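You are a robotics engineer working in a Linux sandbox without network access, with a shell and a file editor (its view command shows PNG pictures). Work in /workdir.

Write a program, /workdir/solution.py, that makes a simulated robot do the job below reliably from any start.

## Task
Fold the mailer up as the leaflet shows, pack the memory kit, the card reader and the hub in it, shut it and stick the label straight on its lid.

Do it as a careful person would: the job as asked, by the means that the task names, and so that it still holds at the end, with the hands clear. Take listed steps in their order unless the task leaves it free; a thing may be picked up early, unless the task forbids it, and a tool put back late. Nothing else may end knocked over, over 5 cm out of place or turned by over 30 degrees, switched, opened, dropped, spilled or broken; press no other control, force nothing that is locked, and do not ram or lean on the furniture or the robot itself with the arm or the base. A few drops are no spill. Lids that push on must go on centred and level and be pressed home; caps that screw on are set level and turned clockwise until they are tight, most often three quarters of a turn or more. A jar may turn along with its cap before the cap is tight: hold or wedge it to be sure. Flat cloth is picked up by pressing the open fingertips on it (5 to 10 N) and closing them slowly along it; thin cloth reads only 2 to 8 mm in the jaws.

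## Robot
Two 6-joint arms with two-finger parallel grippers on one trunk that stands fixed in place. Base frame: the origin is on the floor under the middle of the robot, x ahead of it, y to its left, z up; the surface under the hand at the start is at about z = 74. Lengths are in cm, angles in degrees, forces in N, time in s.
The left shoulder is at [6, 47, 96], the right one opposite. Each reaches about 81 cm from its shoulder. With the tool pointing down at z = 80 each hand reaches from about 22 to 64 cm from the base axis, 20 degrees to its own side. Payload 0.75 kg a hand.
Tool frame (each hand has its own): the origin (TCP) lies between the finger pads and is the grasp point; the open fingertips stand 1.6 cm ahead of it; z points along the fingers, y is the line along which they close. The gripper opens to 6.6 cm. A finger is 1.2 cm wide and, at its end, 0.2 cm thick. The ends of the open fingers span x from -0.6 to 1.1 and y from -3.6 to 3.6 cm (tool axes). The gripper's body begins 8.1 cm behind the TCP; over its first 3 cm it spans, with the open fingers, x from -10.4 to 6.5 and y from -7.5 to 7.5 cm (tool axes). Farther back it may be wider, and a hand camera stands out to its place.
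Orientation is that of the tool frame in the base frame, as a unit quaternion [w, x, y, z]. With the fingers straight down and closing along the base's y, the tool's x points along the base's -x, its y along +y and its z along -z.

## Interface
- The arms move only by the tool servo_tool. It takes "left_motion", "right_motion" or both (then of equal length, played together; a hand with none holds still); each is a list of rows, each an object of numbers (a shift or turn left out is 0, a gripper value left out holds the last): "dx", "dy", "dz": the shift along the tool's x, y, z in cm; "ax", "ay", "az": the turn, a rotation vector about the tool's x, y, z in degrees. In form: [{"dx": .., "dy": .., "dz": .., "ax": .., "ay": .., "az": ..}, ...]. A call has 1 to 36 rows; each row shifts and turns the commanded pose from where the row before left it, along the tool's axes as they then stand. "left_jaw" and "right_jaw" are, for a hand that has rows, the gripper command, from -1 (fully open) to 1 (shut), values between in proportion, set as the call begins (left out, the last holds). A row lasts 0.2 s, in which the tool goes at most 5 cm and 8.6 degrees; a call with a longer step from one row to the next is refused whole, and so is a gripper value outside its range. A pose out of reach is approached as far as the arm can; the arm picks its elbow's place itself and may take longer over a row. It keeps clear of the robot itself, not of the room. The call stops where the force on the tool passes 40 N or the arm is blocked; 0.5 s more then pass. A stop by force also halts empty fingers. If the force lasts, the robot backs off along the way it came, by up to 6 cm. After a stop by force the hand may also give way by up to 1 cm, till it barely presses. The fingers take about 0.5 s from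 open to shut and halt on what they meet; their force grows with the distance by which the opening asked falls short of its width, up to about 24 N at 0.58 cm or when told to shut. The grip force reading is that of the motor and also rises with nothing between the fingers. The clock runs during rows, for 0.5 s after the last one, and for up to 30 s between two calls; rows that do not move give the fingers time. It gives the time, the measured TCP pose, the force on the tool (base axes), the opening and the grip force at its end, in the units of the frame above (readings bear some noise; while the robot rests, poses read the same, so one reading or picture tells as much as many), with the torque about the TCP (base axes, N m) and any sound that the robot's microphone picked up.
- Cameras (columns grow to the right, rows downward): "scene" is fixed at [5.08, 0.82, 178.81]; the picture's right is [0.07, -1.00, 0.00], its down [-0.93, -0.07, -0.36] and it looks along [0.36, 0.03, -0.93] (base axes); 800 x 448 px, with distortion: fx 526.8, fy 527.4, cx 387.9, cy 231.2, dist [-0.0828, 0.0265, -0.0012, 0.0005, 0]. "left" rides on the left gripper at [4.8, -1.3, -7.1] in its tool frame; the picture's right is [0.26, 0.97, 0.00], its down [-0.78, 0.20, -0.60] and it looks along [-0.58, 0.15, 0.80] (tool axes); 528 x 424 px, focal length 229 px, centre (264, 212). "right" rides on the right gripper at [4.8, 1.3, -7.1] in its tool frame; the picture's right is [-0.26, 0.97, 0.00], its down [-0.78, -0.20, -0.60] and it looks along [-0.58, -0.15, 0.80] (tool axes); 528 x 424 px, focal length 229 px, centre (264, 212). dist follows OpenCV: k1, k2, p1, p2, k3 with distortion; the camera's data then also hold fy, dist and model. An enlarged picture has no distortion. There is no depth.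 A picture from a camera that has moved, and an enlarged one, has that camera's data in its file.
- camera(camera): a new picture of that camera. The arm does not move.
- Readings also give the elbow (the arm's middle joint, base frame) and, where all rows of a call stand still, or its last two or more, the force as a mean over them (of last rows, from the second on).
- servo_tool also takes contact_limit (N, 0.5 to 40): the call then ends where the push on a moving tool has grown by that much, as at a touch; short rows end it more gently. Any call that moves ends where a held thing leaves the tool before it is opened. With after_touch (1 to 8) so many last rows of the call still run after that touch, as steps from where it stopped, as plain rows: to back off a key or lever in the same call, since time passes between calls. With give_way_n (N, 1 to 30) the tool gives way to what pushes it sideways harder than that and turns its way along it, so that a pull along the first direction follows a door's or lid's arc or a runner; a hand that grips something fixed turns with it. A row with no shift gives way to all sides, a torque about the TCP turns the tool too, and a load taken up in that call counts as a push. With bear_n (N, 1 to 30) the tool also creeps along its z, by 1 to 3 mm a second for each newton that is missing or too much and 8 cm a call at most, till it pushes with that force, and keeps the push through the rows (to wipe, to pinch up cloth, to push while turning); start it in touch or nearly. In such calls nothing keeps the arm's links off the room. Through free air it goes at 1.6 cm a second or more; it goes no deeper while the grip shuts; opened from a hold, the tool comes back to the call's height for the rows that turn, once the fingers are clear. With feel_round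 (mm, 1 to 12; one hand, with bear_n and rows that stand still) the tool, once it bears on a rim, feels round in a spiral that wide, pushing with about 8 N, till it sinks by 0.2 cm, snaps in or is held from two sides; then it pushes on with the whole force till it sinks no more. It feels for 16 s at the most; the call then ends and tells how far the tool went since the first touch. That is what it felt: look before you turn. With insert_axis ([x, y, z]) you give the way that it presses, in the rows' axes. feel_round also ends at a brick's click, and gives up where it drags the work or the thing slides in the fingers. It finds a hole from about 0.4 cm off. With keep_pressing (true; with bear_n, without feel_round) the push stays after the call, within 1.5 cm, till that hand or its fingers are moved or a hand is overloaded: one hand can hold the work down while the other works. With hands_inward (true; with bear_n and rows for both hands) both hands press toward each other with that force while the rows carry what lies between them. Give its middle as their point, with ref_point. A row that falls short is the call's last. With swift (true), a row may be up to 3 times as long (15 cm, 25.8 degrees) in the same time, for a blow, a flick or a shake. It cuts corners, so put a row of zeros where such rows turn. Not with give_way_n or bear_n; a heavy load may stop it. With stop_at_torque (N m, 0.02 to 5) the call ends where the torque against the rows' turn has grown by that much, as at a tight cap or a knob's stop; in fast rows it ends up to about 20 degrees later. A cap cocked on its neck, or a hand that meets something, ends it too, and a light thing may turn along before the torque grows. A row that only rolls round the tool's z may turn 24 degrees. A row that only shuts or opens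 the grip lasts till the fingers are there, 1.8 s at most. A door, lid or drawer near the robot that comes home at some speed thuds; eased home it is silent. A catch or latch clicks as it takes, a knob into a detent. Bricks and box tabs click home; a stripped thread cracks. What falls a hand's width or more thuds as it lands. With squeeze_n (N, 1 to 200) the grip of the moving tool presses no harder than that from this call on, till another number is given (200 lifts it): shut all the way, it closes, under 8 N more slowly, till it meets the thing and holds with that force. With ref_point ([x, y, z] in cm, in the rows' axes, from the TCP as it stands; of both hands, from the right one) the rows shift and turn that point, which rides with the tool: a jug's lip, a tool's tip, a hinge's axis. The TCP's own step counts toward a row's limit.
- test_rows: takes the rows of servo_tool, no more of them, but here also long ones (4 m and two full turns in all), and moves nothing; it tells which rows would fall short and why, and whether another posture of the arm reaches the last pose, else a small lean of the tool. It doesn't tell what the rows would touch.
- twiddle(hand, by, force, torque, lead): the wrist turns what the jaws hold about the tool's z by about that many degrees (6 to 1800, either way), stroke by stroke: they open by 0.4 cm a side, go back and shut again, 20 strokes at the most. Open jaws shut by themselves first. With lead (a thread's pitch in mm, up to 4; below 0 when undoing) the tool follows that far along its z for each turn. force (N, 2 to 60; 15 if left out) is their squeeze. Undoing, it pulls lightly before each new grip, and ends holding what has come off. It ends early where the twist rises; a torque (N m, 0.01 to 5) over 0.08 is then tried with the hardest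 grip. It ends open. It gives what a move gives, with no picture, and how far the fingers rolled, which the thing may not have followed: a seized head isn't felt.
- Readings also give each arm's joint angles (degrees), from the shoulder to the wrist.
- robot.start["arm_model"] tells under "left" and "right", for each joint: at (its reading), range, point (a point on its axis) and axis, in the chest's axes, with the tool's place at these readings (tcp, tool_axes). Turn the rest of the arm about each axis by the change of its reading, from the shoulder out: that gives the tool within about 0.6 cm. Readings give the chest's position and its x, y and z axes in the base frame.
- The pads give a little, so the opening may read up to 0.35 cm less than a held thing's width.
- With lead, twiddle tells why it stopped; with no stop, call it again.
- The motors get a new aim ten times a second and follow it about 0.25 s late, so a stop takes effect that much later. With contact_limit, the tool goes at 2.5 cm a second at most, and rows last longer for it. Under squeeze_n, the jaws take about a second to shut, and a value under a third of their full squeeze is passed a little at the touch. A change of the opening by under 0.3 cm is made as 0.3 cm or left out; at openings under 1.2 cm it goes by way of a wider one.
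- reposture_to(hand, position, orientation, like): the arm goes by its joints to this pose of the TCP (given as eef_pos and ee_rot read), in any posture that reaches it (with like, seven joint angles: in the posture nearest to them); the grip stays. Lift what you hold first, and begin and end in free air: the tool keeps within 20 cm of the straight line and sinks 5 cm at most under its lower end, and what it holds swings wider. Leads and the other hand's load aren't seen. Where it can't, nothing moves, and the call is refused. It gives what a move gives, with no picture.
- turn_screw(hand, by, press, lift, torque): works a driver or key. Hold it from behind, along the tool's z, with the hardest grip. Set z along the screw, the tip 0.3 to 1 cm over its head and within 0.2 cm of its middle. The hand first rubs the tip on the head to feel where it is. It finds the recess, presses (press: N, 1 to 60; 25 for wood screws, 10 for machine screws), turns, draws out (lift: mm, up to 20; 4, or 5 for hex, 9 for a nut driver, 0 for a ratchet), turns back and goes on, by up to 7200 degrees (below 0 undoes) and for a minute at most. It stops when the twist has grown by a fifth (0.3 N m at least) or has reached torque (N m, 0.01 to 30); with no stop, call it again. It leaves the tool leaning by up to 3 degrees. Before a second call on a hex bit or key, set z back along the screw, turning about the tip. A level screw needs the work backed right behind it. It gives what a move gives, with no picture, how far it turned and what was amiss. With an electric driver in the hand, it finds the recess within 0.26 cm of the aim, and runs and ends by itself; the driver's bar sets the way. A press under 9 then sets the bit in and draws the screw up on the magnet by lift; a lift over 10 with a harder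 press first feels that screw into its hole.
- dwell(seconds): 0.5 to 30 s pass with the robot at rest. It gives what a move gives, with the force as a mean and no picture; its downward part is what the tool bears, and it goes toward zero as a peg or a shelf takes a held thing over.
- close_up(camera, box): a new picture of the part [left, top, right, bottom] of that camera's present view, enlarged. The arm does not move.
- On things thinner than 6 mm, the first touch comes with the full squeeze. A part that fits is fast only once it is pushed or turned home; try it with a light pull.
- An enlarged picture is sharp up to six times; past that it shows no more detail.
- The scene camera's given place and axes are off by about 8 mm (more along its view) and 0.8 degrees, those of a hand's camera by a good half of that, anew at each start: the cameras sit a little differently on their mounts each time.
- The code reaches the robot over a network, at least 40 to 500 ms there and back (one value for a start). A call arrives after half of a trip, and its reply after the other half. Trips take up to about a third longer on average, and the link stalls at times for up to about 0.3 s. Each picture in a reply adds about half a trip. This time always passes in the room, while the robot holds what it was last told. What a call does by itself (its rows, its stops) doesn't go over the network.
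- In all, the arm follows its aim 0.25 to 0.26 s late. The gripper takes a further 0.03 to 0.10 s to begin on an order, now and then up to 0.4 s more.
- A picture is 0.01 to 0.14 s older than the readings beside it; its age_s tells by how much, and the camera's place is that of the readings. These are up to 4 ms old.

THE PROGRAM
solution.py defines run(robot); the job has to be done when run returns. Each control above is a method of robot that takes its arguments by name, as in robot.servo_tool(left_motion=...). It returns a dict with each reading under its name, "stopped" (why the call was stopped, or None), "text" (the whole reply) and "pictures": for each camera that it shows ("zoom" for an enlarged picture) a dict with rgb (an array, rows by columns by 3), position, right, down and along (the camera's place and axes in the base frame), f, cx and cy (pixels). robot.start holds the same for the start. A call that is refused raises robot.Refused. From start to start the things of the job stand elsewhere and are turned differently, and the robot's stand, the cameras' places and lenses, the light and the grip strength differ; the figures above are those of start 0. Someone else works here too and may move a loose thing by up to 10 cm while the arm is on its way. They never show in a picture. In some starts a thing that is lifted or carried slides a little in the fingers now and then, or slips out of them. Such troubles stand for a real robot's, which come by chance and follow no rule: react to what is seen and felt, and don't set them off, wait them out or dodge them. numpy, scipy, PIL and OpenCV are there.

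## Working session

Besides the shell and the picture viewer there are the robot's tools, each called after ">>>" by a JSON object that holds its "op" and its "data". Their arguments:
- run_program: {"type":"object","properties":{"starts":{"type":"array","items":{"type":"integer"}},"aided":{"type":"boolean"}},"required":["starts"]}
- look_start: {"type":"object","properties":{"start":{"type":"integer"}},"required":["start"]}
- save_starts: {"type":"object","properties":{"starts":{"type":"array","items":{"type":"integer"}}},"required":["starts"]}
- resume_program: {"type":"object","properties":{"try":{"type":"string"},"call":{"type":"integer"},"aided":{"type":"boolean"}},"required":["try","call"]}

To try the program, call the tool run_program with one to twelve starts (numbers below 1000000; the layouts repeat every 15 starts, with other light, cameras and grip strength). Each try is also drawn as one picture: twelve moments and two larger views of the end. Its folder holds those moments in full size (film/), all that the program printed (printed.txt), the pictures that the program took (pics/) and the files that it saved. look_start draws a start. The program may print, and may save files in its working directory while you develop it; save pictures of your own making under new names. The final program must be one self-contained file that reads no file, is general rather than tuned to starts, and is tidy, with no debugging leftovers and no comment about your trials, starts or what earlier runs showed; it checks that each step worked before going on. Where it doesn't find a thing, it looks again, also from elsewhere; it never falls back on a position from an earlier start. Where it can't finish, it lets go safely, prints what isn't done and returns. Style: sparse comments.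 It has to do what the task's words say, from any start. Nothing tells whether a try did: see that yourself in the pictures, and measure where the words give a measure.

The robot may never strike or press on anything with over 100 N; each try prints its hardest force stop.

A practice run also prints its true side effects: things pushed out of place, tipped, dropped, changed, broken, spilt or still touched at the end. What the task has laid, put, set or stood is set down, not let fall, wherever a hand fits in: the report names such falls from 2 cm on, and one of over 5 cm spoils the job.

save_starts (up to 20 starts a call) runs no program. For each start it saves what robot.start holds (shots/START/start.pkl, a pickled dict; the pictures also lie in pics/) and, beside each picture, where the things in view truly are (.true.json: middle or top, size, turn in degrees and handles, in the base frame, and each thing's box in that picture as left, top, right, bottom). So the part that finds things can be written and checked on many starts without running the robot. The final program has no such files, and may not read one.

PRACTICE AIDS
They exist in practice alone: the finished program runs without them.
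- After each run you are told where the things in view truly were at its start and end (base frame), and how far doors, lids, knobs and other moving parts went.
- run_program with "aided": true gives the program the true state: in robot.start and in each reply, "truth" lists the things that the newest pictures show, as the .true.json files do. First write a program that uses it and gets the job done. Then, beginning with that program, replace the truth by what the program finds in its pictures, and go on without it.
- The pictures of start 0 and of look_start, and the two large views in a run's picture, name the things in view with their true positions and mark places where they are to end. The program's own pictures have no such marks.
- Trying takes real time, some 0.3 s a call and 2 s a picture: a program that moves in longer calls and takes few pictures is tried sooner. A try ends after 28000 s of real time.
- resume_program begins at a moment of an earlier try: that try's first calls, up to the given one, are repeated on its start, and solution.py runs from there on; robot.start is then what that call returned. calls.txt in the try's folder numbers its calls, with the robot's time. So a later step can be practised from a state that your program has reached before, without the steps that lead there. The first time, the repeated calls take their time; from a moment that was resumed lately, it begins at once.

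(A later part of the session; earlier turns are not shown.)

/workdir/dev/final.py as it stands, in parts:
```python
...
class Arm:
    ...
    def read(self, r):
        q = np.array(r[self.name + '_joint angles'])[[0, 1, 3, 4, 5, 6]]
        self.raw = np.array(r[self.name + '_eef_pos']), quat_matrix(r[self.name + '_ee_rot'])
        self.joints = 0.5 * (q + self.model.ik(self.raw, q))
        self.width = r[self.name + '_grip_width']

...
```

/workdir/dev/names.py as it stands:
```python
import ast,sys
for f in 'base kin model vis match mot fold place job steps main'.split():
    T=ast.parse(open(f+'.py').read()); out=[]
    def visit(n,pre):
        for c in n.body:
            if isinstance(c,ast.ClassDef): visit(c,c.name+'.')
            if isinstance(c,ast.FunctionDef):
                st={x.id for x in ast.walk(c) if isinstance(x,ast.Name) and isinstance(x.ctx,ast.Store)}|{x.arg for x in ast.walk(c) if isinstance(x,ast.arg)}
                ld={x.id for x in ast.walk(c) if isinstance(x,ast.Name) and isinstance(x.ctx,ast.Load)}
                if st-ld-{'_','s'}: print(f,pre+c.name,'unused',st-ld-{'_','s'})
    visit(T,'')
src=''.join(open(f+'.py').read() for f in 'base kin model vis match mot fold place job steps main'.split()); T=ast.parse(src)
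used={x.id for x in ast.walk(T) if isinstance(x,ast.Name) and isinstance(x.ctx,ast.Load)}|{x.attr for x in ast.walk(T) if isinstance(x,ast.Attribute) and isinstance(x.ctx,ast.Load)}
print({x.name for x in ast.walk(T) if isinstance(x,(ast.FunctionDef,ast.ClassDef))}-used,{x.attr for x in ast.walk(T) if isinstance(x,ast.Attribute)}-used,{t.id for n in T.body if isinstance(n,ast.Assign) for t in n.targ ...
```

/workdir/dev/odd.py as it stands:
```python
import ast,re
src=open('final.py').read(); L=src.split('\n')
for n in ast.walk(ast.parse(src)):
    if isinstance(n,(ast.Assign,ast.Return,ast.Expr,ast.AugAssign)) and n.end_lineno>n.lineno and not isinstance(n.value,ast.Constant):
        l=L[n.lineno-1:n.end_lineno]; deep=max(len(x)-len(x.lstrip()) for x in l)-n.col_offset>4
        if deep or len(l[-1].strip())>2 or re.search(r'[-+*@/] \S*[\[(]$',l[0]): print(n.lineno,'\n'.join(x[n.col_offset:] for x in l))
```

```bash
cd /workdir/dev; sed -i "s/'Folder.check_side':dict(n='end'),//" fmt.py; sed -i 's/\bSPAN\b/WALL_JAW/g' fold.py; python fmt.py; python odd.py; python names.py; cat s.sh q.sh w.sh; ls /workdir /workdir/runs 2>/dev/null | tail -30
```

```text
2388 lines 104278 chars
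2354 STEPS = [
    Step(
        'raising the front wall', Folder.front_wall, [LED_BY['left']],
        lambda job: job.state['front'] > (80.5 if job.overfolds < 3 else 70), beyond(front=35), 9
    ),
    Step('raising the back wall', Folder.back_wall, list(LED_BY.values()), beyond(back=70), beyond(back=35), 8),
    *[ear_step(hand, wall) for hand in HANDS for wall in ('front', 'back')],
    Step(
        'squaring the walls', Folder.square_walls, [LED_BY['right']], always,
        lambda job: job.state['outerL'] > 78 or min(job.state['front'], job.state['back']) > 80, 12
    ),
    side_step('left'), side_step('right'), wing_step('right'), wing_step('left'),
    Step('folding the flap', Folder.fold_flap, [LED_BY['left']], beyond(flap=50), always), *map(pack_step, ITEMS),
    Step(
        'shutting the lid', Folder.shut, [LED_BY['left']], lambda job: job.pressed and job.state['lid'] > 78,
        beyond(lid=72), 11
    ),
    Step(
        'sticking the label on', Job.stick_label, [LED_BY['right']], lambda job: job.labelled, tries=3,
        rehearsed=Folder.lay_label, move_cost=3
    )
]
314 cyan = ramp(view.red, -0.13, -0.2) * ramp(view.blue, -0.02, 0.03) * (1 - blue) * ramp(
    bright + 0.2 * ramp(view.blue, 0.04, 0.14), 0.6, 0.8
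)
318 gold = ramp(
    view.blue - 0.5 * np.minimum(bright - 1, 0) - 0.17 * yellow * ramp(view.red, -0.04, 0) * ramp(bright, 0.9, 1),
    -0.3, -0.38
) * ramp(bright, 0.45, 0.55)
place Rehearsal.at unused {'real'}
place Rehearsal.play unused {'free', 'forces', 'squeeze'}
place Rehearsal.pinch unused {'h'}
place Rehearsal.bear_down unused {'angle'}
place Rehearsal.hand_view unused {'h'}
place Rehearsal.pack unused {'o'}
job Job.pack unused {'o'}
steps always unused {'job'}
{'run'} set() set()
# s.sh run: step sequences and endings
for d in $(ls -d /workdir/runs/$1*); do echo "$(basename $d | cut -c10-): $(grep -E '^==' $d/log.txt | sed -E 's/== [0-9]+ \[([0-9]+)\].*/\1/' | tr '\n' ' ') $(grep -E 'DONE|STUCK|ERROR' $d/log.txt | cut -c1-80)"; done
# q.sh run regex [width]: compact log
for d in $(ls -d /workdir/runs/$1*); do echo "## $(basename $d)"; grep -E "${2:-.}" $d/log.txt | sed -E 's/, 74\.[12]//; s/, 0\) /) /; s/; the commanded pose.*//; s/ stopped in row [0-9]+//; s/\.0\)/)/' | cut -c1-${3:-170}; done
sh /workdir/dev/q.sh $1 '.' 220 | sed -E 's/ r\[.*//; s/\| l/| /; s/  +/ /g; s/\([0-9.]+, [-0-9.]+, (-[0-9]+)\)/(\1)/'
126_start302
126_start303
126_start304
126_start305
126_start307
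126_start309
126_start312
126_start313
127_start180
128_start180
129_start180
130_start180
131_start180
132_start180
133_start180
134_start195
134_start196
134_start197
134_start198
134_start199
134_start200
134_start201
134_start202
134_start203
134_start204
134_start205
134_start206
135_start195
136_start195
137_start195
```

```bash
cd /workdir/dev; cp final.py final_v2.py; cp final.py ../solution.py; python -c "import ast;ast.parse(open('/workdir/solution.py').read())"
```

```text
(no output)
```

>>> {"op": "run_program", "data": {"starts": [207,208,209,210,211,212,213,214,215,216,217,218]}}

```text
start 207: the program ran to its end; ended at 1371 s after 724 calls; force stops 0; side effects: none; picture: runs/138_start207/film.png
truly, at the start (base frame, cm): mailer middle [38.7, 5.8, 74.1], turned -56.0 degrees; memory kit middle [45.8, 43.3, 75.2], turned -101.0 degrees; mailer inside top [39.1, 6.0, 74.3], turned -56.0 degrees; card reader middle [38.3, 44.7, 75.2], turned -101.0 degrees; hub middle [30.9, 46.2, 75.2], turned -101.0 degrees; label middle [45.8, -33.6, 81.5], turned -78.0 degrees; mailer front wall middle [31.6, 0.9, 74.1], turned to 0.0 degrees (shut 90.0, open 0.0); mailer left front ear middle [25.3, 10.4, 74.1], turned to -0.0 degrees (shut 90.0, open 0.0); mailer left outer wall middle [31.6, 16.2, 74.1], turned to -0.0 degrees (shut 90.0, open 0.0); mailer right front ear middle [38.1, -8.4, 74.1], turned to -0.0 degrees (shut 90.0, open 0.0); mailer left wall top middle [29.6, 19.2, 74.1], turned to 0.0 degrees (shut 90.0, open 0.0); mailer right outer wall middle [45.8, -4.6, 74.1], turned to -0.0 degrees (shut 90.0, open 0.0); mailer back wall middle [45.9, 10.7, 74.1], turned to -0.0 degrees (shut 90.0, open 0.0); mailer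 left inner wall middle [27.6, 22.1, 74.1], turned to 0.0 degrees (shut 90.0, open 0.0); mailer left back ear middle [39.3, 20.0, 74.1], turned to 0.0 degrees (shut 90.0, open 0.0); order tray middle [38.3, 44.7, 74.4], turned -101.0 degrees
truly, at the end (base frame, cm): mailer middle [35.1, 8.6, 74.1], turned -87.0 degrees; label middle [35.1, 7.5, 80.6], turned -87.0 degrees; mailer right wall top middle [35.5, -0.4, 80.6], turned to 93.7 degrees (shut 90.0, open 0.0); mailer left wall top middle [34.7, 17.6, 80.6], turned to 94.3 degrees (shut 90.0, open 0.0); mailer right outer wall middle [35.5, -0.7, 77.4], turned to 89.6 degrees (shut 90.0, open 0.0); mailer left outer wall middle [34.7, 17.9, 77.4], turned to 89.6 degrees (shut 90.0, open 0.0); mailer right lid wing middle [35.6, 0.4, 78.0], turned to 90.4 degrees (shut 90.0, open 0.0); mailer left lid wing middle [34.9, 16.7, 78.0], turned to 92.4 degrees (shut 90.0, open 0.0); mailer right inner wall middle [35.5, 0.0, 77.4], turned to 85.6 degrees (shut 90.0, open 0.0); mailer left inner wall middle [34.7, 17.2, 77.4], turned to 85.1 degrees (shut 90.0, open 0.0); mailer lid middle [35.1, 8.6, 80.4], turned to 91.5 degrees (shut 90.0, open 0.0); mailer front wall middle [29.7, 8.3, 77.4], turned to 89.4 degrees (shut 90.0, open 0.0); mailer back wall middle [40.4, 8.8, 77.4], turned to 91.0 degrees (shut 90.0, open 0.0); order tray middle [38.3, 44.7, 74.4], turned -101.0 degrees; label feeder middle [50.0, -32.7, 77.7], turned -78.0 degrees
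truly, parts that move: mailer front wall turns from 90 (shut) to 0 (open) degrees: 0 at the start, 0 to 145.1 on the way, 89.4 at the end; mailer left front ear turns from 90 (shut) to 0 (open) degrees: -0 at the start, -23.6 to 171.5 on the way, 89.5 at the end; mailer left outer wall turns from 90 (shut) to 0 (open) degrees: -0 at the start, -1.1 to 90.5 on the way, 89.6 at the end; mailer right front ear turns from 90 (shut) to 0 (open) degrees: -0 at the start, -23.6 to 168 on the way, 89.5 at the end; mailer left wall top turns from 90 (shut) to 0 (open) degrees: 0 at the start, 0 to 98.5 on the way, 94.3 at the end; mailer right outer wall turns from 90 (shut) to 0 (open) degrees: -0 at the start, -0 to 90.4 on the way, 89.6 at the end; mailer back wall turns from 90 (shut) to 0 (open) degrees: -0 at the start, -0 to 115.4 on the way, 91 at the end; mailer left inner wall turns from 90 (shut) to 0 (open) degrees: 0 at the start, -0.1 to 106 on the way, 85.1 at the end

start 208: the program ran to its end; ended at 1471 s after 773 calls; force stops 0; side effects: none; picture: runs/138_start208/film.png
truly, at the start (base frame, cm): mailer middle [41.7, 14.4, 74.1], turned -57.0 degrees; memory kit middle [61.6, 52.7, 75.2], turned -75.0 degrees; mailer inside top [42.0, 14.6, 74.3], turned -57.0 degrees; card reader middle [54.3, 50.8, 75.2], turned -75.0 degrees; hub middle [46.9, 48.8, 75.2], turned -75.0 degrees; label middle [39.1, -28.4, 81.5], turned -52.0 degrees; mailer front wall middle [34.5, 9.7, 74.1], turned to 0.0 degrees (shut 90.0, open 0.0); mailer right front ear middle [40.8, 0.2, 74.1], turned to -0.0 degrees (shut 90.0, open 0.0); mailer left inner wall middle [30.9, 30.9, 74.1], turned to 0.0 degrees (shut 90.0, open 0.0); mailer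 left wall top middle [32.8, 28.0, 74.1], turned to 0.0 degrees (shut 90.0, open 0.0); mailer left front ear middle [28.3, 19.3, 74.1], turned to -0.0 degrees (shut 90.0, open 0.0); mailer left outer wall middle [34.8, 25.0, 74.1], turned to -0.0 degrees (shut 90.0, open 0.0); mailer right outer wall middle [48.6, 3.9, 74.1], turned to -0.0 degrees (shut 90.0, open 0.0); mailer left back ear middle [42.6, 28.6, 74.1], turned to 0.0 degrees (shut 90.0, open 0.0); mailer right wall top middle [50.5, 0.9, 74.1], turned to 0.0 degrees (shut 90.0, open 0.0); mailer right inner wall middle [52.5, -2.1, 74.1], turned to 0.0 degrees (shut 90.0, open 0.0)
truly, at the end (base frame, cm): mailer middle [34.4, 9.3, 74.1], turned -89.0 degrees; label middle [34.5, 8.6, 80.6], turned -89.0 degrees; mailer right wall top middle [34.6, 0.3, 80.6], turned to 93.8 degrees (shut 90.0, open 0.0); mailer left wall top middle [34.2, 18.3, 80.6], turned to 93.6 degrees (shut 90.0, open 0.0); mailer right outer wall middle [34.6, 0.0, 77.4], turned to 89.6 degrees (shut 90.0, open 0.0); mailer right lid wing middle [34.8, 1.2, 78.0], turned to 91.6 degrees (shut 90.0, open 0.0); mailer right inner wall middle [34.6, 0.7, 77.4], turned to 85.6 degrees (shut 90.0, open 0.0); mailer left outer wall middle [34.2, 18.7, 77.4], turned to 89.6 degrees (shut 90.0, open 0.0); mailer left lid wing middle [34.4, 17.4, 78.0], turned to 92.5 degrees (shut 90.0, open 0.0); mailer left inner wall middle [34.2, 18.0, 77.4], turned to 85.8 degrees (shut 90.0, open 0.0); mailer lid middle [34.5, 9.3, 80.4], turned to 91.5 degrees (shut 90.0, open 0.0); mailer front wall middle [29.0, 9.2, 77.4], turned to 89.4 degrees (shut 90.0, open 0.0); mailer tuck flap middle [29.3, 9.2, 77.3], turned to 88.1 degrees (shut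 90.0, open 0.0); mailer back wall middle [39.8, 9.4, 77.4], turned to 91.0 degrees (shut 90.0, open 0.0); label feeder middle [42.6, -25.8, 77.7], turned -53.0 degrees; order tray middle [54.3, 50.8, 74.4], turned -75.0 degrees
truly, parts that move: mailer front wall turns from 90 (shut) to 0 (open) degrees: 0 at the start, 0 to 143.9 on the way, 89.4 at the end; mailer right front ear turns from 90 (shut) to 0 (open) degrees: -0 at the start, -20.6 to 166.7 on the way, 89.5 at the end; mailer left inner wall turns from 90 (shut) to 0 (open) degrees: 0 at the start, 0 to 116.6 on the way, 85.8 at the end; mailer left wall top turns from 90 (shut) to 0 (open) degrees: 0 at the start, -0.3 to 98.4 on the way, 93.6 at the end; mailer left front ear turns from 90 (shut) to 0 (open) degrees: -0 at the start, -20.6 to 164.5 on the way, 89.5 at the end; mailer left outer wall turns from 90 (shut) to 0 (open) degrees: -0 at the start, -0 to 90.4 on the way, 89.6 at the end; mailer right outer wall turns from 90 (shut) to 0 (open) degrees: -0 at the start, -0 to 90.4 on the way, 89.6 at the end; mailer left back ear turns from 90 (shut) to 0 (open) degrees: 0 at the start, -78.7 to 163 on the way, 89.5 at the end

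start 209: the program ran to its end; ended at 1361 s after 744 calls; force stops 0; side effects: none; picture: runs/138_start209/film.png
truly, at the start (base frame, cm): mailer middle [33.7, -0.5, 74.1], turned -118.0 degrees; memory kit middle [39.8, 47.2, 75.2], turned 44.0 degrees; mailer inside top [34.1, -0.7, 74.3], turned -118.0 degrees; card reader middle [45.1, 41.7, 75.2], turned 44.0 degrees; hub middle [50.3, 36.2, 75.2], turned 44.0 degrees; label middle [43.1, -30.4, 81.5], turned -96.0 degrees; order tray middle [45.1, 41.7, 74.4], turned 44.0 degrees; mailer back wall middle [41.4, -4.5, 74.1], turned to -0.0 degrees (shut 90.0, open 0.0); mailer front wall middle [26.1, 3.5, 74.1], turned to 0.0 degrees (shut 90.0, open 0.0); mailer right outer wall middle [27.9, -11.7, 74.1], turned to -0.0 degrees (shut 90.0, open 0.0); mailer right back ear middle [36.0, -14.5, 74.1], turned to 0.0 degrees (shut 90.0, open 0.0); mailer left outer wall middle [39.5, 10.7, 74.1], turned to -0.0 degrees (shut 90.0, open 0.0); mailer left back ear middle [46.5, 5.6, 74.1], turned to 0.0 degrees (shut 90.0, open 0.0); mailer right front ear middle [20.9, -6.7, 74.1], turned to -0.0 degrees (shut 90.0, open 0.0); mailer lid middle [48.9, -8.4, 74.1], turned to -0.0 degrees (shut 90.0, open 0.0); mailer left front ear middle [31.4, 13.5, 74.1], turned to -0.0 degrees (shut 90.0, open 0.0)
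truly, at the end (base frame, cm): mailer middle [37.5, 8.6, 74.1], turned -90.0 degrees; label middle [37.0, 7.9, 80.6], turned -89.0 degrees; mailer right wall top middle [37.5, -0.4, 80.6], turned to 93.7 degrees (shut 90.0, open 0.0); mailer left wall top middle [37.4, 17.6, 80.6], turned to 93.7 degrees (shut 90.0, open 0.0); mailer right outer wall middle [37.5, -0.7, 77.4], turned to 89.6 degrees (shut 90.0, open 0.0); mailer left outer wall middle [37.4, 18.0, 77.4], turned to 89.6 degrees (shut 90.0, open 0.0); mailer right lid wing middle [37.7, 0.5, 78.0], turned to 91.0 degrees (shut 90.0, open 0.0); mailer left lid wing middle [37.6, 16.7, 78.0], turned to 92.2 degrees (shut 90.0, open 0.0); mailer right inner wall middle [37.5, 0.0, 77.4], turned to 85.6 degrees (shut 90.0, open 0.0); mailer left inner wall middle [37.4, 17.3, 77.4], turned to 85.7 degrees (shut 90.0, open 0.0); mailer lid middle [37.5, 8.6, 80.4], turned to 91.5 degrees (shut 90.0, open 0.0); mailer front wall middle [32.1, 8.6, 77.4], turned to 89.4 degrees (shut 90.0, open 0.0); mailer tuck flap middle [32.4, 8.6, 77.3], turned to 88.1 degrees (shut 90.0, open 0.0); mailer back wall middle [42.8, 8.6, 77.4], turned to 91.0 degrees (shut 90.0, open 0.0); order tray middle [45.1, 41.7, 74.4], turned 44.0 degrees; label feeder middle [47.3, -30.8, 77.7], turned -96.0 degrees
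truly, parts that move: mailer back wall turns from 90 (shut) to 0 (open) degrees: -0 at the start, -0 to 110 on the way, 91 at the end; mailer front wall turns from 90 (shut) to 0 (open) degrees: 0 at the start, 0 to 152 on the way, 89.4 at the end; mailer right outer wall turns from 90 (shut) to 0 (open) degrees: -0 at the start, -0.7 to 90.4 on the way, 89.6 at the end; mailer right back ear turns from 90 (shut) to 0 (open) degrees: 0 at the start, -40.2 to 161.5 on the way, 89.5 at the end; mailer left outer wall turns from 90 (shut) to 0 (open) degrees: -0 at the start, -2 to 90.5 on the way, 89.6 at the end; mailer left back ear turns from 90 (shut) to 0 (open) degrees: 0 at the start, -78.5 to 164.6 on the way, 89.5 at the end; mailer right front ear turns from 90 (shut) to 0 (open) degrees: -0 at the start, -47.1 to 167 on the way, 89.5 at the end; mailer lid turns from 90 (shut) to 0 (open) degrees: -0 at the start, -86.2 to 91.5 on the way, 91.5 at the end

start 210: the program ran to its end; ended at 1341 s after 721 calls; force stops 1, the hardest at 47 N; side effects: none; picture: runs/138_start210/film.png
truly, at the start (base frame, cm): mailer middle [33.1, 8.8, 74.1], turned -71.0 degrees; memory kit middle [41.6, 40.1, 75.2], turned 67.0 degrees; mailer inside top [33.4, 8.9, 74.3], turned -71.0 degrees; card reader middle [48.6, 37.1, 75.2], turned 67.0 degrees; hub middle [55.6, 34.1, 75.2], turned 67.0 degrees; label middle [46.3, -39.5, 81.5], turned -59.0 degrees; mailer right outer wall middle [37.1, -3.1, 74.1], turned to -0.0 degrees (shut 90.0, open 0.0); mailer right wall top middle [38.2, -6.5, 74.1], turned to 0.0 degrees (shut 90.0, open 0.0); mailer right front ear middle [28.6, -4.7, 74.1], turned to -0.0 degrees (shut 90.0,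 open 0.0); mailer right back ear middle [44.8, 0.7, 74.1], turned to 0.0 degrees (shut 90.0, open 0.0); mailer right inner wall middle [39.3, -9.9, 74.1], turned to 0.0 degrees (shut 90.0, open 0.0); order tray middle [48.6, 37.1, 74.4], turned 67.0 degrees; mailer front wall middle [24.9, 6.1, 74.1], turned to 0.0 degrees (shut 90.0, open 0.0); mailer back wall middle [41.3, 11.6, 74.1], turned to -0.0 degrees (shut 90.0, open 0.0); mailer right lid wing middle [52.7, 4.2, 74.1], turned to 0.0 degrees (shut 90.0, open 0.0); mailer left lid wing middle [45.9, 24.3, 74.1], turned to 0.0 degrees (shut 90.0, open 0.0)
truly, at the end (base frame, cm): label middle [33.9, 9.8, 80.6], turned -85.0 degrees; mailer right wall top middle [34.9, 1.8, 80.7], turned to 85.7 degrees (shut 90.0, open 0.0); mailer left wall top middle [33.9, 19.8, 80.6], turned to 93.8 degrees (shut 90.0, open 0.0); mailer right outer wall middle [34.9, 1.5, 77.4], turned to 89.6 degrees (shut 90.0, open 0.0); mailer left outer wall middle [33.9, 20.1, 77.4], turned to 89.6 degrees (shut 90.0, open 0.0); mailer right lid wing middle [35.0, 2.6, 78.0], turned to 90.6 degrees (shut 90.0, open 0.0); mailer right inner wall middle [34.8, 2.2, 77.5], turned to 93.7 degrees (shut 90.0, open 0.0); mailer left lid wing middle [34.1, 18.9, 78.0], turned to 91.8 degrees (shut 90.0, open 0.0); mailer left inner wall middle [33.9, 19.4, 77.4], turned to 85.6 degrees (shut 90.0, open 0.0); mailer lid middle [34.4, 10.8, 80.4], turned to 91.5 degrees (shut 90.0, open 0.0); mailer front wall middle [28.9, 10.5, 77.4], turned to 89.4 degrees (shut 90.0, open 0.0); mailer back wall middle [39.7, 11.1, 77.4], turned to 91.0 degrees (shut 90.0, open 0.0); order tray middle [48.6, 37.1, 74.4], turned 67.0 degrees; label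 feeder middle [50.0, -37.3, 77.7], turned -59.0 degrees; mailer leaflet middle [77.2, -1.4, 87.3], turned -101.0 degrees
truly, parts that move: mailer right outer wall turns from 90 (shut) to 0 (open) degrees: -0 at the start, -0 to 90.5 on the way, 89.6 at the end; mailer right wall top turns from 90 (shut) to 0 (open) degrees: 0 at the start, -0.5 to 98.2 on the way, 85.7 at the end; mailer right front ear turns from 90 (shut) to 0 (open) degrees: -0 at the start, -23.1 to 172 on the way, 89.5 at the end; mailer right back ear turns from 90 (shut) to 0 (open) degrees: 0 at the start, -78.8 to 164 on the way, 89.5 at the end; mailer right inner wall turns from 90 (shut) to 0 (open) degrees: 0 at the start, -0.1 to 106.3 on the way, 93.7 at the end; mailer front wall turns from 90 (shut) to 0 (open) degrees: 0 at the start, 0 to 144.8 on the way, 89.4 at the end; mailer back wall turns from 90 (shut) to 0 (open) degrees: -0 at the start, -0 to 112.7 on the way, 91 at the end; mailer right lid wing turns from 90 (shut) to 0 (open) degrees: 0 at the start, -2.6 to 172 on the way, 90.6 at the end

start 211: the program ran to its end; ended at 1271 s after 735 calls; force stops 0; side effects: none; picture: runs/138_start211/film.png
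truly, at the start (base frame, cm): mailer middle [36.8, 7.6, 74.1], turned -113.0 degrees; memory kit middle [42.1, 39.2, 75.2], turned 92.0 degrees; mailer inside top [37.2, 7.4, 74.3], turned -113.0 degrees; card reader middle [49.7, 39.4, 75.2], turned 92.0 degrees; hub middle [57.3, 39.6, 75.2], turned 92.0 degrees; label middle [43.1, -29.7, 81.5], turned -119.0 degrees; mailer right front ear middle [24.5, 0.4, 74.1], turned to -0.0 degrees (shut 90.0, open 0.0); mailer right outer wall middle [31.9, -4.0, 74.1], turned to -0.0 degrees (shut 90.0, open 0.0); mailer right wall top middle [30.5, -7.3, 74.1], turned to 0.0 degrees (shut 90.0, open 0.0); mailer right inner wall middle [29.1, -10.6, 74.1], turned to 0.0 degrees (shut 90.0, open 0.0); mailer front wall middle [28.9, 10.9, 74.1], turned to 0.0 degrees (shut 90.0, open 0.0); mailer right back ear middle [40.2, -6.2, 74.1], turned to 0.0 degrees (shut 90.0, open 0.0); mailer back wall middle [44.8, 4.2, 74.1], turned to -0.0 degrees (shut 90.0, open 0.0); order tray middle [49.7, 39.4, 74.4], turned 92.0 degrees; mailer right lid wing middle [48.5, -8.8, 74.1], turned to 0.0 degrees (shut 90.0, open 0.0); mailer left inner wall middle [44.5, 25.7, 74.1], turned to 0.0 degrees (shut 90.0, open 0.0)
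truly, at the end (base frame, cm): mailer middle [32.9, 5.2, 74.1], turned -82.0 degrees; label middle [33.1, 4.5, 80.6], turned -82.0 degrees; mailer right wall top middle [34.1, -3.7, 80.6], turned to 93.7 degrees (shut 90.0, open 0.0); mailer left wall top middle [31.6, 14.2, 80.6], turned to 93.9 degrees (shut 90.0, open 0.0); mailer right outer wall middle [34.1, -4.0, 77.4], turned to 89.6 degrees (shut 90.0, open 0.0); mailer left outer wall middle [31.6, 14.5, 77.4], turned to 89.6 degrees (shut 90.0, open 0.0); mailer right lid wing middle [34.1, -2.9, 78.0], turned to 90.7 degrees (shut 90.0, open 0.0); mailer left lid wing middle [31.9, 13.3, 78.0], turned to 91.4 degrees (shut 90.0, open 0.0); mailer right inner wall middle [34.0, -3.3, 77.4], turned to 85.6 degrees (shut 90.0, open 0.0); mailer left inner wall middle [31.7, 13.8, 77.4], turned to 85.5 degrees (shut 90.0, open 0.0); mailer lid middle [32.9, 5.2, 80.4], turned to 91.5 degrees (shut 90.0, open 0.0); mailer front wall middle [27.5, 4.5, 77.4], turned to 89.4 degrees (shut 90.0, open 0.0); mailer back wall middle [38.1, 6.0, 77.4], turned to 91.0 degrees (shut 90.0, open 0.0); label feeder middle [46.8, -31.8, 77.7], turned -119.0 degrees; order tray middle [49.6, 39.4, 74.4], turned 92.0 degrees
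truly, parts that move: mailer right front ear turns from 90 (shut) to 0 (open) degrees: -0 at the start, -23.7 to 172 on the way, 89.5 at the end; mailer right outer wall turns from 90 (shut) to 0 (open) degrees: -0 at the start, -0 to 90.4 on the way, 89.6 at the end; mailer right wall top turns from 90 (shut) to 0 (open) degrees: 0 at the start, -0.3 to 98.6 on the way, 93.7 at the end; mailer right inner wall turns from 90 (shut) to 0 (open) degrees: 0 at the start, -0.1 to 107.2 on the way, 85.6 at the end; mailer front wall turns from 90 (shut) to 0 (open) degrees: 0 at the start, 0 to 145.1 on the way, 89.4 at the end; mailer right back ear turns from 90 (shut) to 0 (open) degrees: 0 at the start, -78 to 159.7 on the way, 89.5 at the end; mailer back wall turns from 90 (shut) to 0 (open) degrees: -0 at the start, -0 to 115.7 on the way, 91 at the end; mailer right lid wing turns from 90 (shut) to 0 (open) degrees: 0 at the start, -1.9 to 172 on the way, 90.7 at the end

start 212: the program ran to its end; ended at 1317 s after 728 calls; force stops 1, the hardest at 44 N; side effects: none; picture: runs/138_start212/film.png
truly, at the start (base frame, cm): mailer middle [32.4, 0.1, 74.1], turned -95.0 degrees; memory kit middle [29.2, 39.7, 75.2], turned 102.0 degrees; mailer inside top [32.8, 0.1, 74.3], turned -95.0 degrees; card reader middle [36.6, 41.2, 75.2], turned 102.0 degrees; hub middle [44.1, 42.7, 75.2], turned 102.0 degrees; label middle [35.8, -39.3, 81.5], turned -52.0 degrees; mailer left inner wall middle [34.0, 19.8, 74.1], turned to 0.0 degrees (shut 90.0, open 0.0); order tray middle [36.6, 41.2, 74.4], turned 102.0 degrees; mailer front wall middle [23.8, 0.8, 74.1], turned to 0.0 degrees (shut 90.0, open 0.0); mailer left wall top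 middle [33.7, 16.3, 74.1], turned to 0.0 degrees (shut 90.0, open 0.0); mailer right front ear middle [23.0, -10.5, 74.1], turned to -0.0 degrees (shut 90.0, open 0.0); mailer right outer wall middle [31.4, -12.4, 74.1], turned to -0.0 degrees (shut 90.0, open 0.0); mailer back wall middle [41.1, -0.6, 74.1], turned to -0.0 degrees (shut 90.0, open 0.0); mailer left outer wall middle [33.4, 12.7, 74.1], turned to -0.0 degrees (shut 90.0, open 0.0); mailer right wall top middle [31.1, -16.0, 74.1], turned to 0.0 degrees (shut 90.0, open 0.0); mailer left front ear middle [24.8, 12.1, 74.1], turned to -0.0 degrees (shut 90.0, open 0.0)
truly, at the end (base frame, cm): mailer middle [34.1, 9.2, 74.1], turned -87.0 degrees; label middle [33.7, 8.4, 80.6], turned -86.0 degrees; mailer right wall top middle [34.5, 0.2, 80.6], turned to 93.9 degrees (shut 90.0, open 0.0); mailer left wall top middle [33.7, 18.2, 80.6], turned to 93.7 degrees (shut 90.0, open 0.0); mailer right outer wall middle [34.5, -0.1, 77.4], turned to 89.6 degrees (shut 90.0, open 0.0); mailer left outer wall middle [33.6, 18.6, 77.4], turned to 89.6 degrees (shut 90.0, open 0.0); mailer right lid wing middle [34.6, 1.1, 78.0], turned to 90.4 degrees (shut 90.0, open 0.0); mailer left lid wing middle [33.8, 17.4, 78.0], turned to 91.6 degrees (shut 90.0, open 0.0); mailer right inner wall middle [34.4, 0.6, 77.4], turned to 85.4 degrees (shut 90.0, open 0.0); mailer left inner wall middle [33.7, 17.9, 77.4], turned to 85.7 degrees (shut 90.0, open 0.0); mailer lid middle [34.1, 9.2, 80.4], turned to 91.5 degrees (shut 90.0, open 0.0); mailer front wall middle [28.6, 9.0, 77.4], turned to 89.4 degrees (shut 90.0, open 0.0); order tray middle [36.6, 41.2, 74.4], turned 102.0 degrees; mailer back wall middle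 [39.4, 9.5, 77.4], turned to 91.0 degrees (shut 90.0, open 0.0); label feeder middle [39.1, -36.6, 77.7], turned -52.0 degrees
truly, parts that move: mailer left inner wall turns from 90 (shut) to 0 (open) degrees: 0 at the start, 0 to 112.7 on the way, 85.7 at the end; mailer front wall turns from 90 (shut) to 0 (open) degrees: 0 at the start, 0 to 144.9 on the way, 89.4 at the end; mailer left wall top turns from 90 (shut) to 0 (open) degrees: 0 at the start, 0 to 99 on the way, 93.7 at the end; mailer right front ear turns from 90 (shut) to 0 (open) degrees: -0 at the start, -23.4 to 172 on the way, 89.5 at the end; mailer right outer wall turns from 90 (shut) to 0 (open) degrees: -0 at the start, -0 to 90.4 on the way, 89.6 at the end; mailer back wall turns from 90 (shut) to 0 (open) degrees: -0 at the start, -0 to 113.1 on the way, 91 at the end; mailer left outer wall turns from 90 (shut) to 0 (open) degrees: -0 at the start, -1.3 to 90.4 on the way, 89.6 at the end; mailer right wall top turns from 90 (shut) to 0 (open) degrees: 0 at the start, -0.8 to 99.3 on the way, 93.9 at the end

start 213: the program ran to its end; ended at 1399 s after 710 calls; force stops 0; side effects: none; picture: runs/138_start213/film.png
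truly, at the start (base frame, cm): mailer middle [35.4, 11.3, 74.1], turned -87.0 degrees; memory kit middle [45.4, 42.0, 75.2], turned 82.0 degrees; mailer inside top [35.8, 11.4, 74.3], turned -87.0 degrees; card reader middle [52.9, 40.9, 75.2], turned 82.0 degrees; hub middle [60.5, 39.9, 75.2], turned 82.0 degrees; label middle [32.9, -32.3, 81.5], turned -95.0 degrees; mailer right outer wall middle [35.9, -1.2, 74.1], turned to -0.0 degrees (shut 90.0, open 0.0); mailer right wall top middle [36.1, -4.8, 74.1], turned to 0.0 degrees (shut 90.0, open 0.0); mailer right inner wall middle [36.3, -8.4, 74.1], turned to 0.0 degrees (shut 90.0, open 0.0); mailer right front ear middle [27.4, -0.4, 74.1], turned to -0.0 degrees (shut 90.0, open 0.0); order tray middle [52.9, 40.9, 74.4], turned 82.0 degrees; mailer right back ear middle [44.4, 0.4, 74.1], turned to 0.0 degrees (shut 90.0, open 0.0); mailer left inner wall middle [34.5, 31.0, 74.1], turned to 0.0 degrees (shut 90.0, open 0.0); mailer left wall top middle [34.6, 27.5, 74.1], turned to 0.0 degrees (shut 90.0, open 0.0); mailer front wall middle [26.7, 10.9, 74.1], turned to 0.0 degrees (shut 90.0, open 0.0); mailer back wall middle [44.0, 11.7, 74.1], turned to -0.0 degrees (shut 90.0, open 0.0)
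truly, at the end (base frame, cm): mailer middle [31.8, 8.2, 74.1], turned -85.0 degrees; label middle [32.1, 7.5, 80.6], turned -86.0 degrees; mailer left wall top middle [31.1, 17.2, 80.6], turned to 94.0 degrees (shut 90.0, open 0.0); mailer right wall top middle [32.6, -0.7, 80.6], turned to 93.8 degrees (shut 90.0, open 0.0); mailer left outer wall middle [31.0, 17.6, 77.4], turned to 89.6 degrees (shut 90.0, open 0.0); mailer right outer wall middle [32.6, -1.1, 77.4], turned to 89.6 degrees (shut 90.0, open 0.0); mailer left lid wing middle [31.3, 16.3, 78.0], turned to 92.7 degrees (shut 90.0, open 0.0); mailer right lid wing middle [32.6, 0.1, 78.0], turned to 90.2 degrees (shut 90.0, open 0.0); mailer left inner wall middle [31.1, 16.9, 77.4], turned to 85.3 degrees (shut 90.0, open 0.0); mailer right inner wall middle [32.5, -0.4, 77.4], turned to 85.6 degrees (shut 90.0, open 0.0); mailer lid middle [31.9, 8.2, 80.4], turned to 91.5 degrees (shut 90.0, open 0.0); mailer front wall middle [26.4, 7.8, 77.4], turned to 89.4 degrees (shut 90.0, open 0.0); mailer tuck flap middle [26.7, 7.8, 77.3], turned to 88.1 degrees (shut 90.0, open 0.0); mailer back wall middle [37.1, 8.7, 77.4], turned to 91.0 degrees (shut 90.0, open 0.0); label feeder middle [37.2, -32.7, 77.7], turned -95.0 degrees; order tray middle [52.9, 40.9, 74.4], turned 82.0 degrees
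truly, parts that move: mailer right outer wall turns from 90 (shut) to 0 (open) degrees: -0 at the start, -0.2 to 90.5 on the way, 89.6 at the end; mailer right wall top turns from 90 (shut) to 0 (open) degrees: 0 at the start, 0 to 98.6 on the way, 93.8 at the end; mailer right inner wall turns from 90 (shut) to 0 (open) degrees: 0 at the start, 0 to 104.8 on the way, 85.6 at the end; mailer right front ear turns from 90 (shut) to 0 (open) degrees: -0 at the start, -13.2 to 172 on the way, 89.5 at the end; mailer right back ear turns from 90 (shut) to 0 (open) degrees: 0 at the start, -37.6 to 160 on the way, 89.5 at the end; mailer left inner wall turns from 90 (shut) to 0 (open) degrees: 0 at the start, 0 to 106 on the way, 85.3 at the end; mailer left wall top turns from 90 (shut) to 0 (open) degrees: 0 at the start, 0 to 95 on the way, 94 at the end; mailer front wall turns from 90 (shut) to 0 (open) degrees: 0 at the start, 0 to 141.3 on the way, 89.4 at the end

start 214: the program ran to its end; ended at 1384 s after 782 calls; force stops 0; side effects: none; picture: runs/138_start214/film.png
truly, at the start (base frame, cm): mailer middle [37.6, 14.1, 74.1], turned -63.0 degrees; memory kit middle [42.9, 51.1, 75.2], turned -125.0 degrees; mailer inside top [38.0, 14.3, 74.3], turned -63.0 degrees; card reader middle [36.7, 55.5, 75.2], turned -125.0 degrees; hub middle [30.5, 59.9, 75.2], turned -125.0 degrees; label middle [43.3, -23.1, 81.5], turned -122.0 degrees; mailer front wall middle [30.0, 10.1, 74.1], turned to 0.0 degrees (shut 90.0, open 0.0); mailer right front ear middle [35.3, 0.1, 74.1], turned to -0.0 degrees (shut 90.0, open 0.0); mailer right outer wall middle [43.4, 2.9, 74.1], turned to -0.0 degrees (shut 90.0, open 0.0); mailer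 left front ear middle [24.8, 20.3, 74.1], turned to -0.0 degrees (shut 90.0, open 0.0); mailer right wall top middle [45.1, -0.3, 74.1], turned to 0.0 degrees (shut 90.0, open 0.0); mailer right inner wall middle [46.7, -3.4, 74.1], turned to 0.0 degrees (shut 90.0, open 0.0); mailer left back ear middle [40.0, 28.1, 74.1], turned to 0.0 degrees (shut 90.0, open 0.0); mailer left inner wall middle [28.6, 31.6, 74.1], turned to 0.0 degrees (shut 90.0, open 0.0); mailer left lid wing middle [48.0, 31.4, 74.1], turned to 0.0 degrees (shut 90.0, open 0.0); mailer left wall top middle [30.2, 28.5, 74.1], turned to 0.0 degrees (shut 90.0, open 0.0)
truly, at the end (base frame, cm): mailer middle [34.8, 11.7, 74.1], turned -88.0 degrees; label middle [35.0, 10.9, 80.6], turned -88.0 degrees; mailer right wall top middle [35.1, 2.7, 80.6], turned to 93.8 degrees (shut 90.0, open 0.0); mailer left wall top middle [34.4, 20.7, 80.7], turned to 85.3 degrees (shut 90.0, open 0.0); mailer right outer wall middle [35.2, 2.3, 77.4], turned to 89.6 degrees (shut 90.0, open 0.0); mailer left outer wall middle [34.4, 21.0, 77.4], turned to 89.6 degrees (shut 90.0, open 0.0); mailer right lid wing middle [35.3, 3.5, 78.0], turned to 89.8 degrees (shut 90.0, open 0.0); mailer left lid wing middle [34.6, 19.9, 78.0], turned to 89.1 degrees (shut 90.0, open 0.0); mailer right inner wall middle [35.1, 3.1, 77.4], turned to 85.6 degrees (shut 90.0, open 0.0); mailer left inner wall middle [34.4, 20.3, 77.5], turned to 94.0 degrees (shut 90.0, open 0.0); mailer lid middle [34.8, 11.7, 80.4], turned to 91.5 degrees (shut 90.0, open 0.0); mailer front wall middle [29.3, 11.5, 77.4], turned to 89.4 degrees (shut 90.0, open 0.0); mailer back wall middle [40.1, 11.9, 77.4], turned to 91.0 degrees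 (shut 90.0, open 0.0); label feeder middle [47.0, -25.3, 77.7], turned -122.0 degrees; order tray middle [36.7, 55.5, 74.4], turned -125.0 degrees
truly, parts that move: mailer front wall turns from 90 (shut) to 0 (open) degrees: 0 at the start, 0 to 141.8 on the way, 89.4 at the end; mailer right front ear turns from 90 (shut) to 0 (open) degrees: -0 at the start, -14.1 to 172 on the way, 89.5 at the end; mailer right outer wall turns from 90 (shut) to 0 (open) degrees: -0 at the start, -0.7 to 90.4 on the way, 89.6 at the end; mailer left front ear turns from 90 (shut) to 0 (open) degrees: -0 at the start, -14.1 to 167.6 on the way, 89.5 at the end; mailer right wall top turns from 90 (shut) to 0 (open) degrees: 0 at the start, -0.5 to 99.2 on the way, 93.8 at the end; mailer right inner wall turns from 90 (shut) to 0 (open) degrees: 0 at the start, 0 to 113.1 on the way, 85.6 at the end; mailer left back ear turns from 90 (shut) to 0 (open) degrees: 0 at the start, -78.6 to 162.7 on the way, 89.5 at the end; mailer left inner wall turns from 90 (shut) to 0 (open) degrees: 0 at the start, -0.1 to 107.9 on the way, 94 at the end

start 215: the program ran to its end; ended at 1552 s after 777 calls; force stops 0; side effects: none; picture: runs/138_start215/film.png
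truly, at the start (base frame, cm): mailer middle [34.3, 8.9, 74.1], turned -129.0 degrees; memory kit middle [45.7, 40.3, 75.2], turned 146.0 degrees; mailer inside top [34.6, 8.6, 74.3], turned -129.0 degrees; card reader middle [50.0, 46.5, 75.2], turned 146.0 degrees; hub middle [54.2, 52.8, 75.2], turned 146.0 degrees; label middle [45.6, -25.7, 81.5], turned -100.0 degrees; mailer right outer wall middle [26.4, -0.9, 74.1], turned to -0.0 degrees (shut 90.0, open 0.0); mailer right wall top middle [24.2, -3.7, 74.1], turned to 0.0 degrees (shut 90.0, open 0.0); mailer right back ear middle [33.8, -5.3, 74.1], turned to 0.0 degrees (shut 90.0, open 0.0); mailer right inner wall middle [22.0, -6.5, 74.1], turned to 0.0 degrees (shut 90.0, open 0.0); mailer right front ear middle [20.5, 5.3, 74.1], turned to -0.0 degrees (shut 90.0, open 0.0); mailer back wall middle [41.0, 3.5, 74.1], turned to -0.0 degrees (shut 90.0, open 0.0); mailer right lid wing middle [41.0, -10.1, 74.1], turned to 0.0 degrees (shut 90.0, open 0.0); mailer front wall middle [27.5, 14.3, 74.1], turned to 0.0 degrees (shut 90.0, open 0.0); mailer lid middle [47.7, -1.8, 74.1], turned to -0.0 degrees (shut 90.0, open 0.0); mailer left back ear middle [48.0, 12.5, 74.1], turned to 0.0 degrees (shut 90.0, open 0.0)
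truly, at the end (base frame, cm): mailer middle [33.2, 7.0, 74.1], turned -85.0 degrees; label middle [33.5, 6.3, 80.6], turned -84.0 degrees; mailer left wall top middle [32.4, 16.0, 80.6], turned to 94.0 degrees (shut 90.0, open 0.0); mailer right wall top middle [34.0, -2.0, 80.6], turned to 94.0 degrees (shut 90.0, open 0.0); mailer right outer wall middle [34.1, -2.3, 77.4], turned to 89.6 degrees (shut 90.0, open 0.0); mailer left outer wall middle [32.4, 16.3, 77.4], turned to 89.6 degrees (shut 90.0, open 0.0); mailer right lid wing middle [34.1, -1.1, 78.0], turned to 91.5 degrees (shut 90.0, open 0.0); mailer left lid wing middle [32.6, 15.1, 78.0], turned to 93.0 degrees (shut 90.0, open 0.0); mailer right inner wall middle [34.0, -1.6, 77.4], turned to 85.3 degrees (shut 90.0, open 0.0); mailer left inner wall middle [32.4, 15.6, 77.4], turned to 85.3 degrees (shut 90.0, open 0.0); mailer lid middle [33.3, 7.0, 80.4], turned to 91.5 degrees (shut 90.0, open 0.0); mailer front wall middle [27.8, 6.5, 77.4], turned to 89.4 degrees (shut 90.0, open 0.0); mailer tuck flap middle [28.1, 6.5, 77.3], turned to 88.1 degrees (shut 90.0, open 0.0); mailer back wall middle [38.5, 7.5, 77.4], turned to 91.0 degrees (shut 90.0, open 0.0); label feeder middle [49.8, -26.4, 77.7], turned -100.0 degrees; order tray middle [49.9, 46.5, 74.4], turned 146.0 degrees
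truly, parts that move: mailer right outer wall turns from 90 (shut) to 0 (open) degrees: -0 at the start, -0.7 to 90.4 on the way, 89.6 at the end; mailer right wall top turns from 90 (shut) to 0 (open) degrees: 0 at the start, 0 to 98.4 on the way, 94 at the end; mailer right back ear turns from 90 (shut) to 0 (open) degrees: 0 at the start, -41.2 to 160.5 on the way, 89.8 at the end; mailer right inner wall turns from 90 (shut) to 0 (open) degrees: 0 at the start, 0 to 106.6 on the way, 85.3 at the end; mailer right front ear turns from 90 (shut) to 0 (open) degrees: -0 at the start, -22.3 to 172 on the way, 89.5 at the end; mailer back wall turns from 90 (shut) to 0 (open) degrees: -0 at the start, -0 to 115.1 on the way, 91 at the end; mailer right lid wing turns from 90 (shut) to 0 (open) degrees: 0 at the start, 0 to 172 on the way, 91.5 at the end; mailer front wall turns from 90 (shut) to 0 (open) degrees: 0 at the start, 0 to 144.5 on the way, 89.4 at the end

start 216: the program ran to its end; ended at 1291 s after 751 calls; force stops 0; side effects: none; picture: runs/138_start216/film.png
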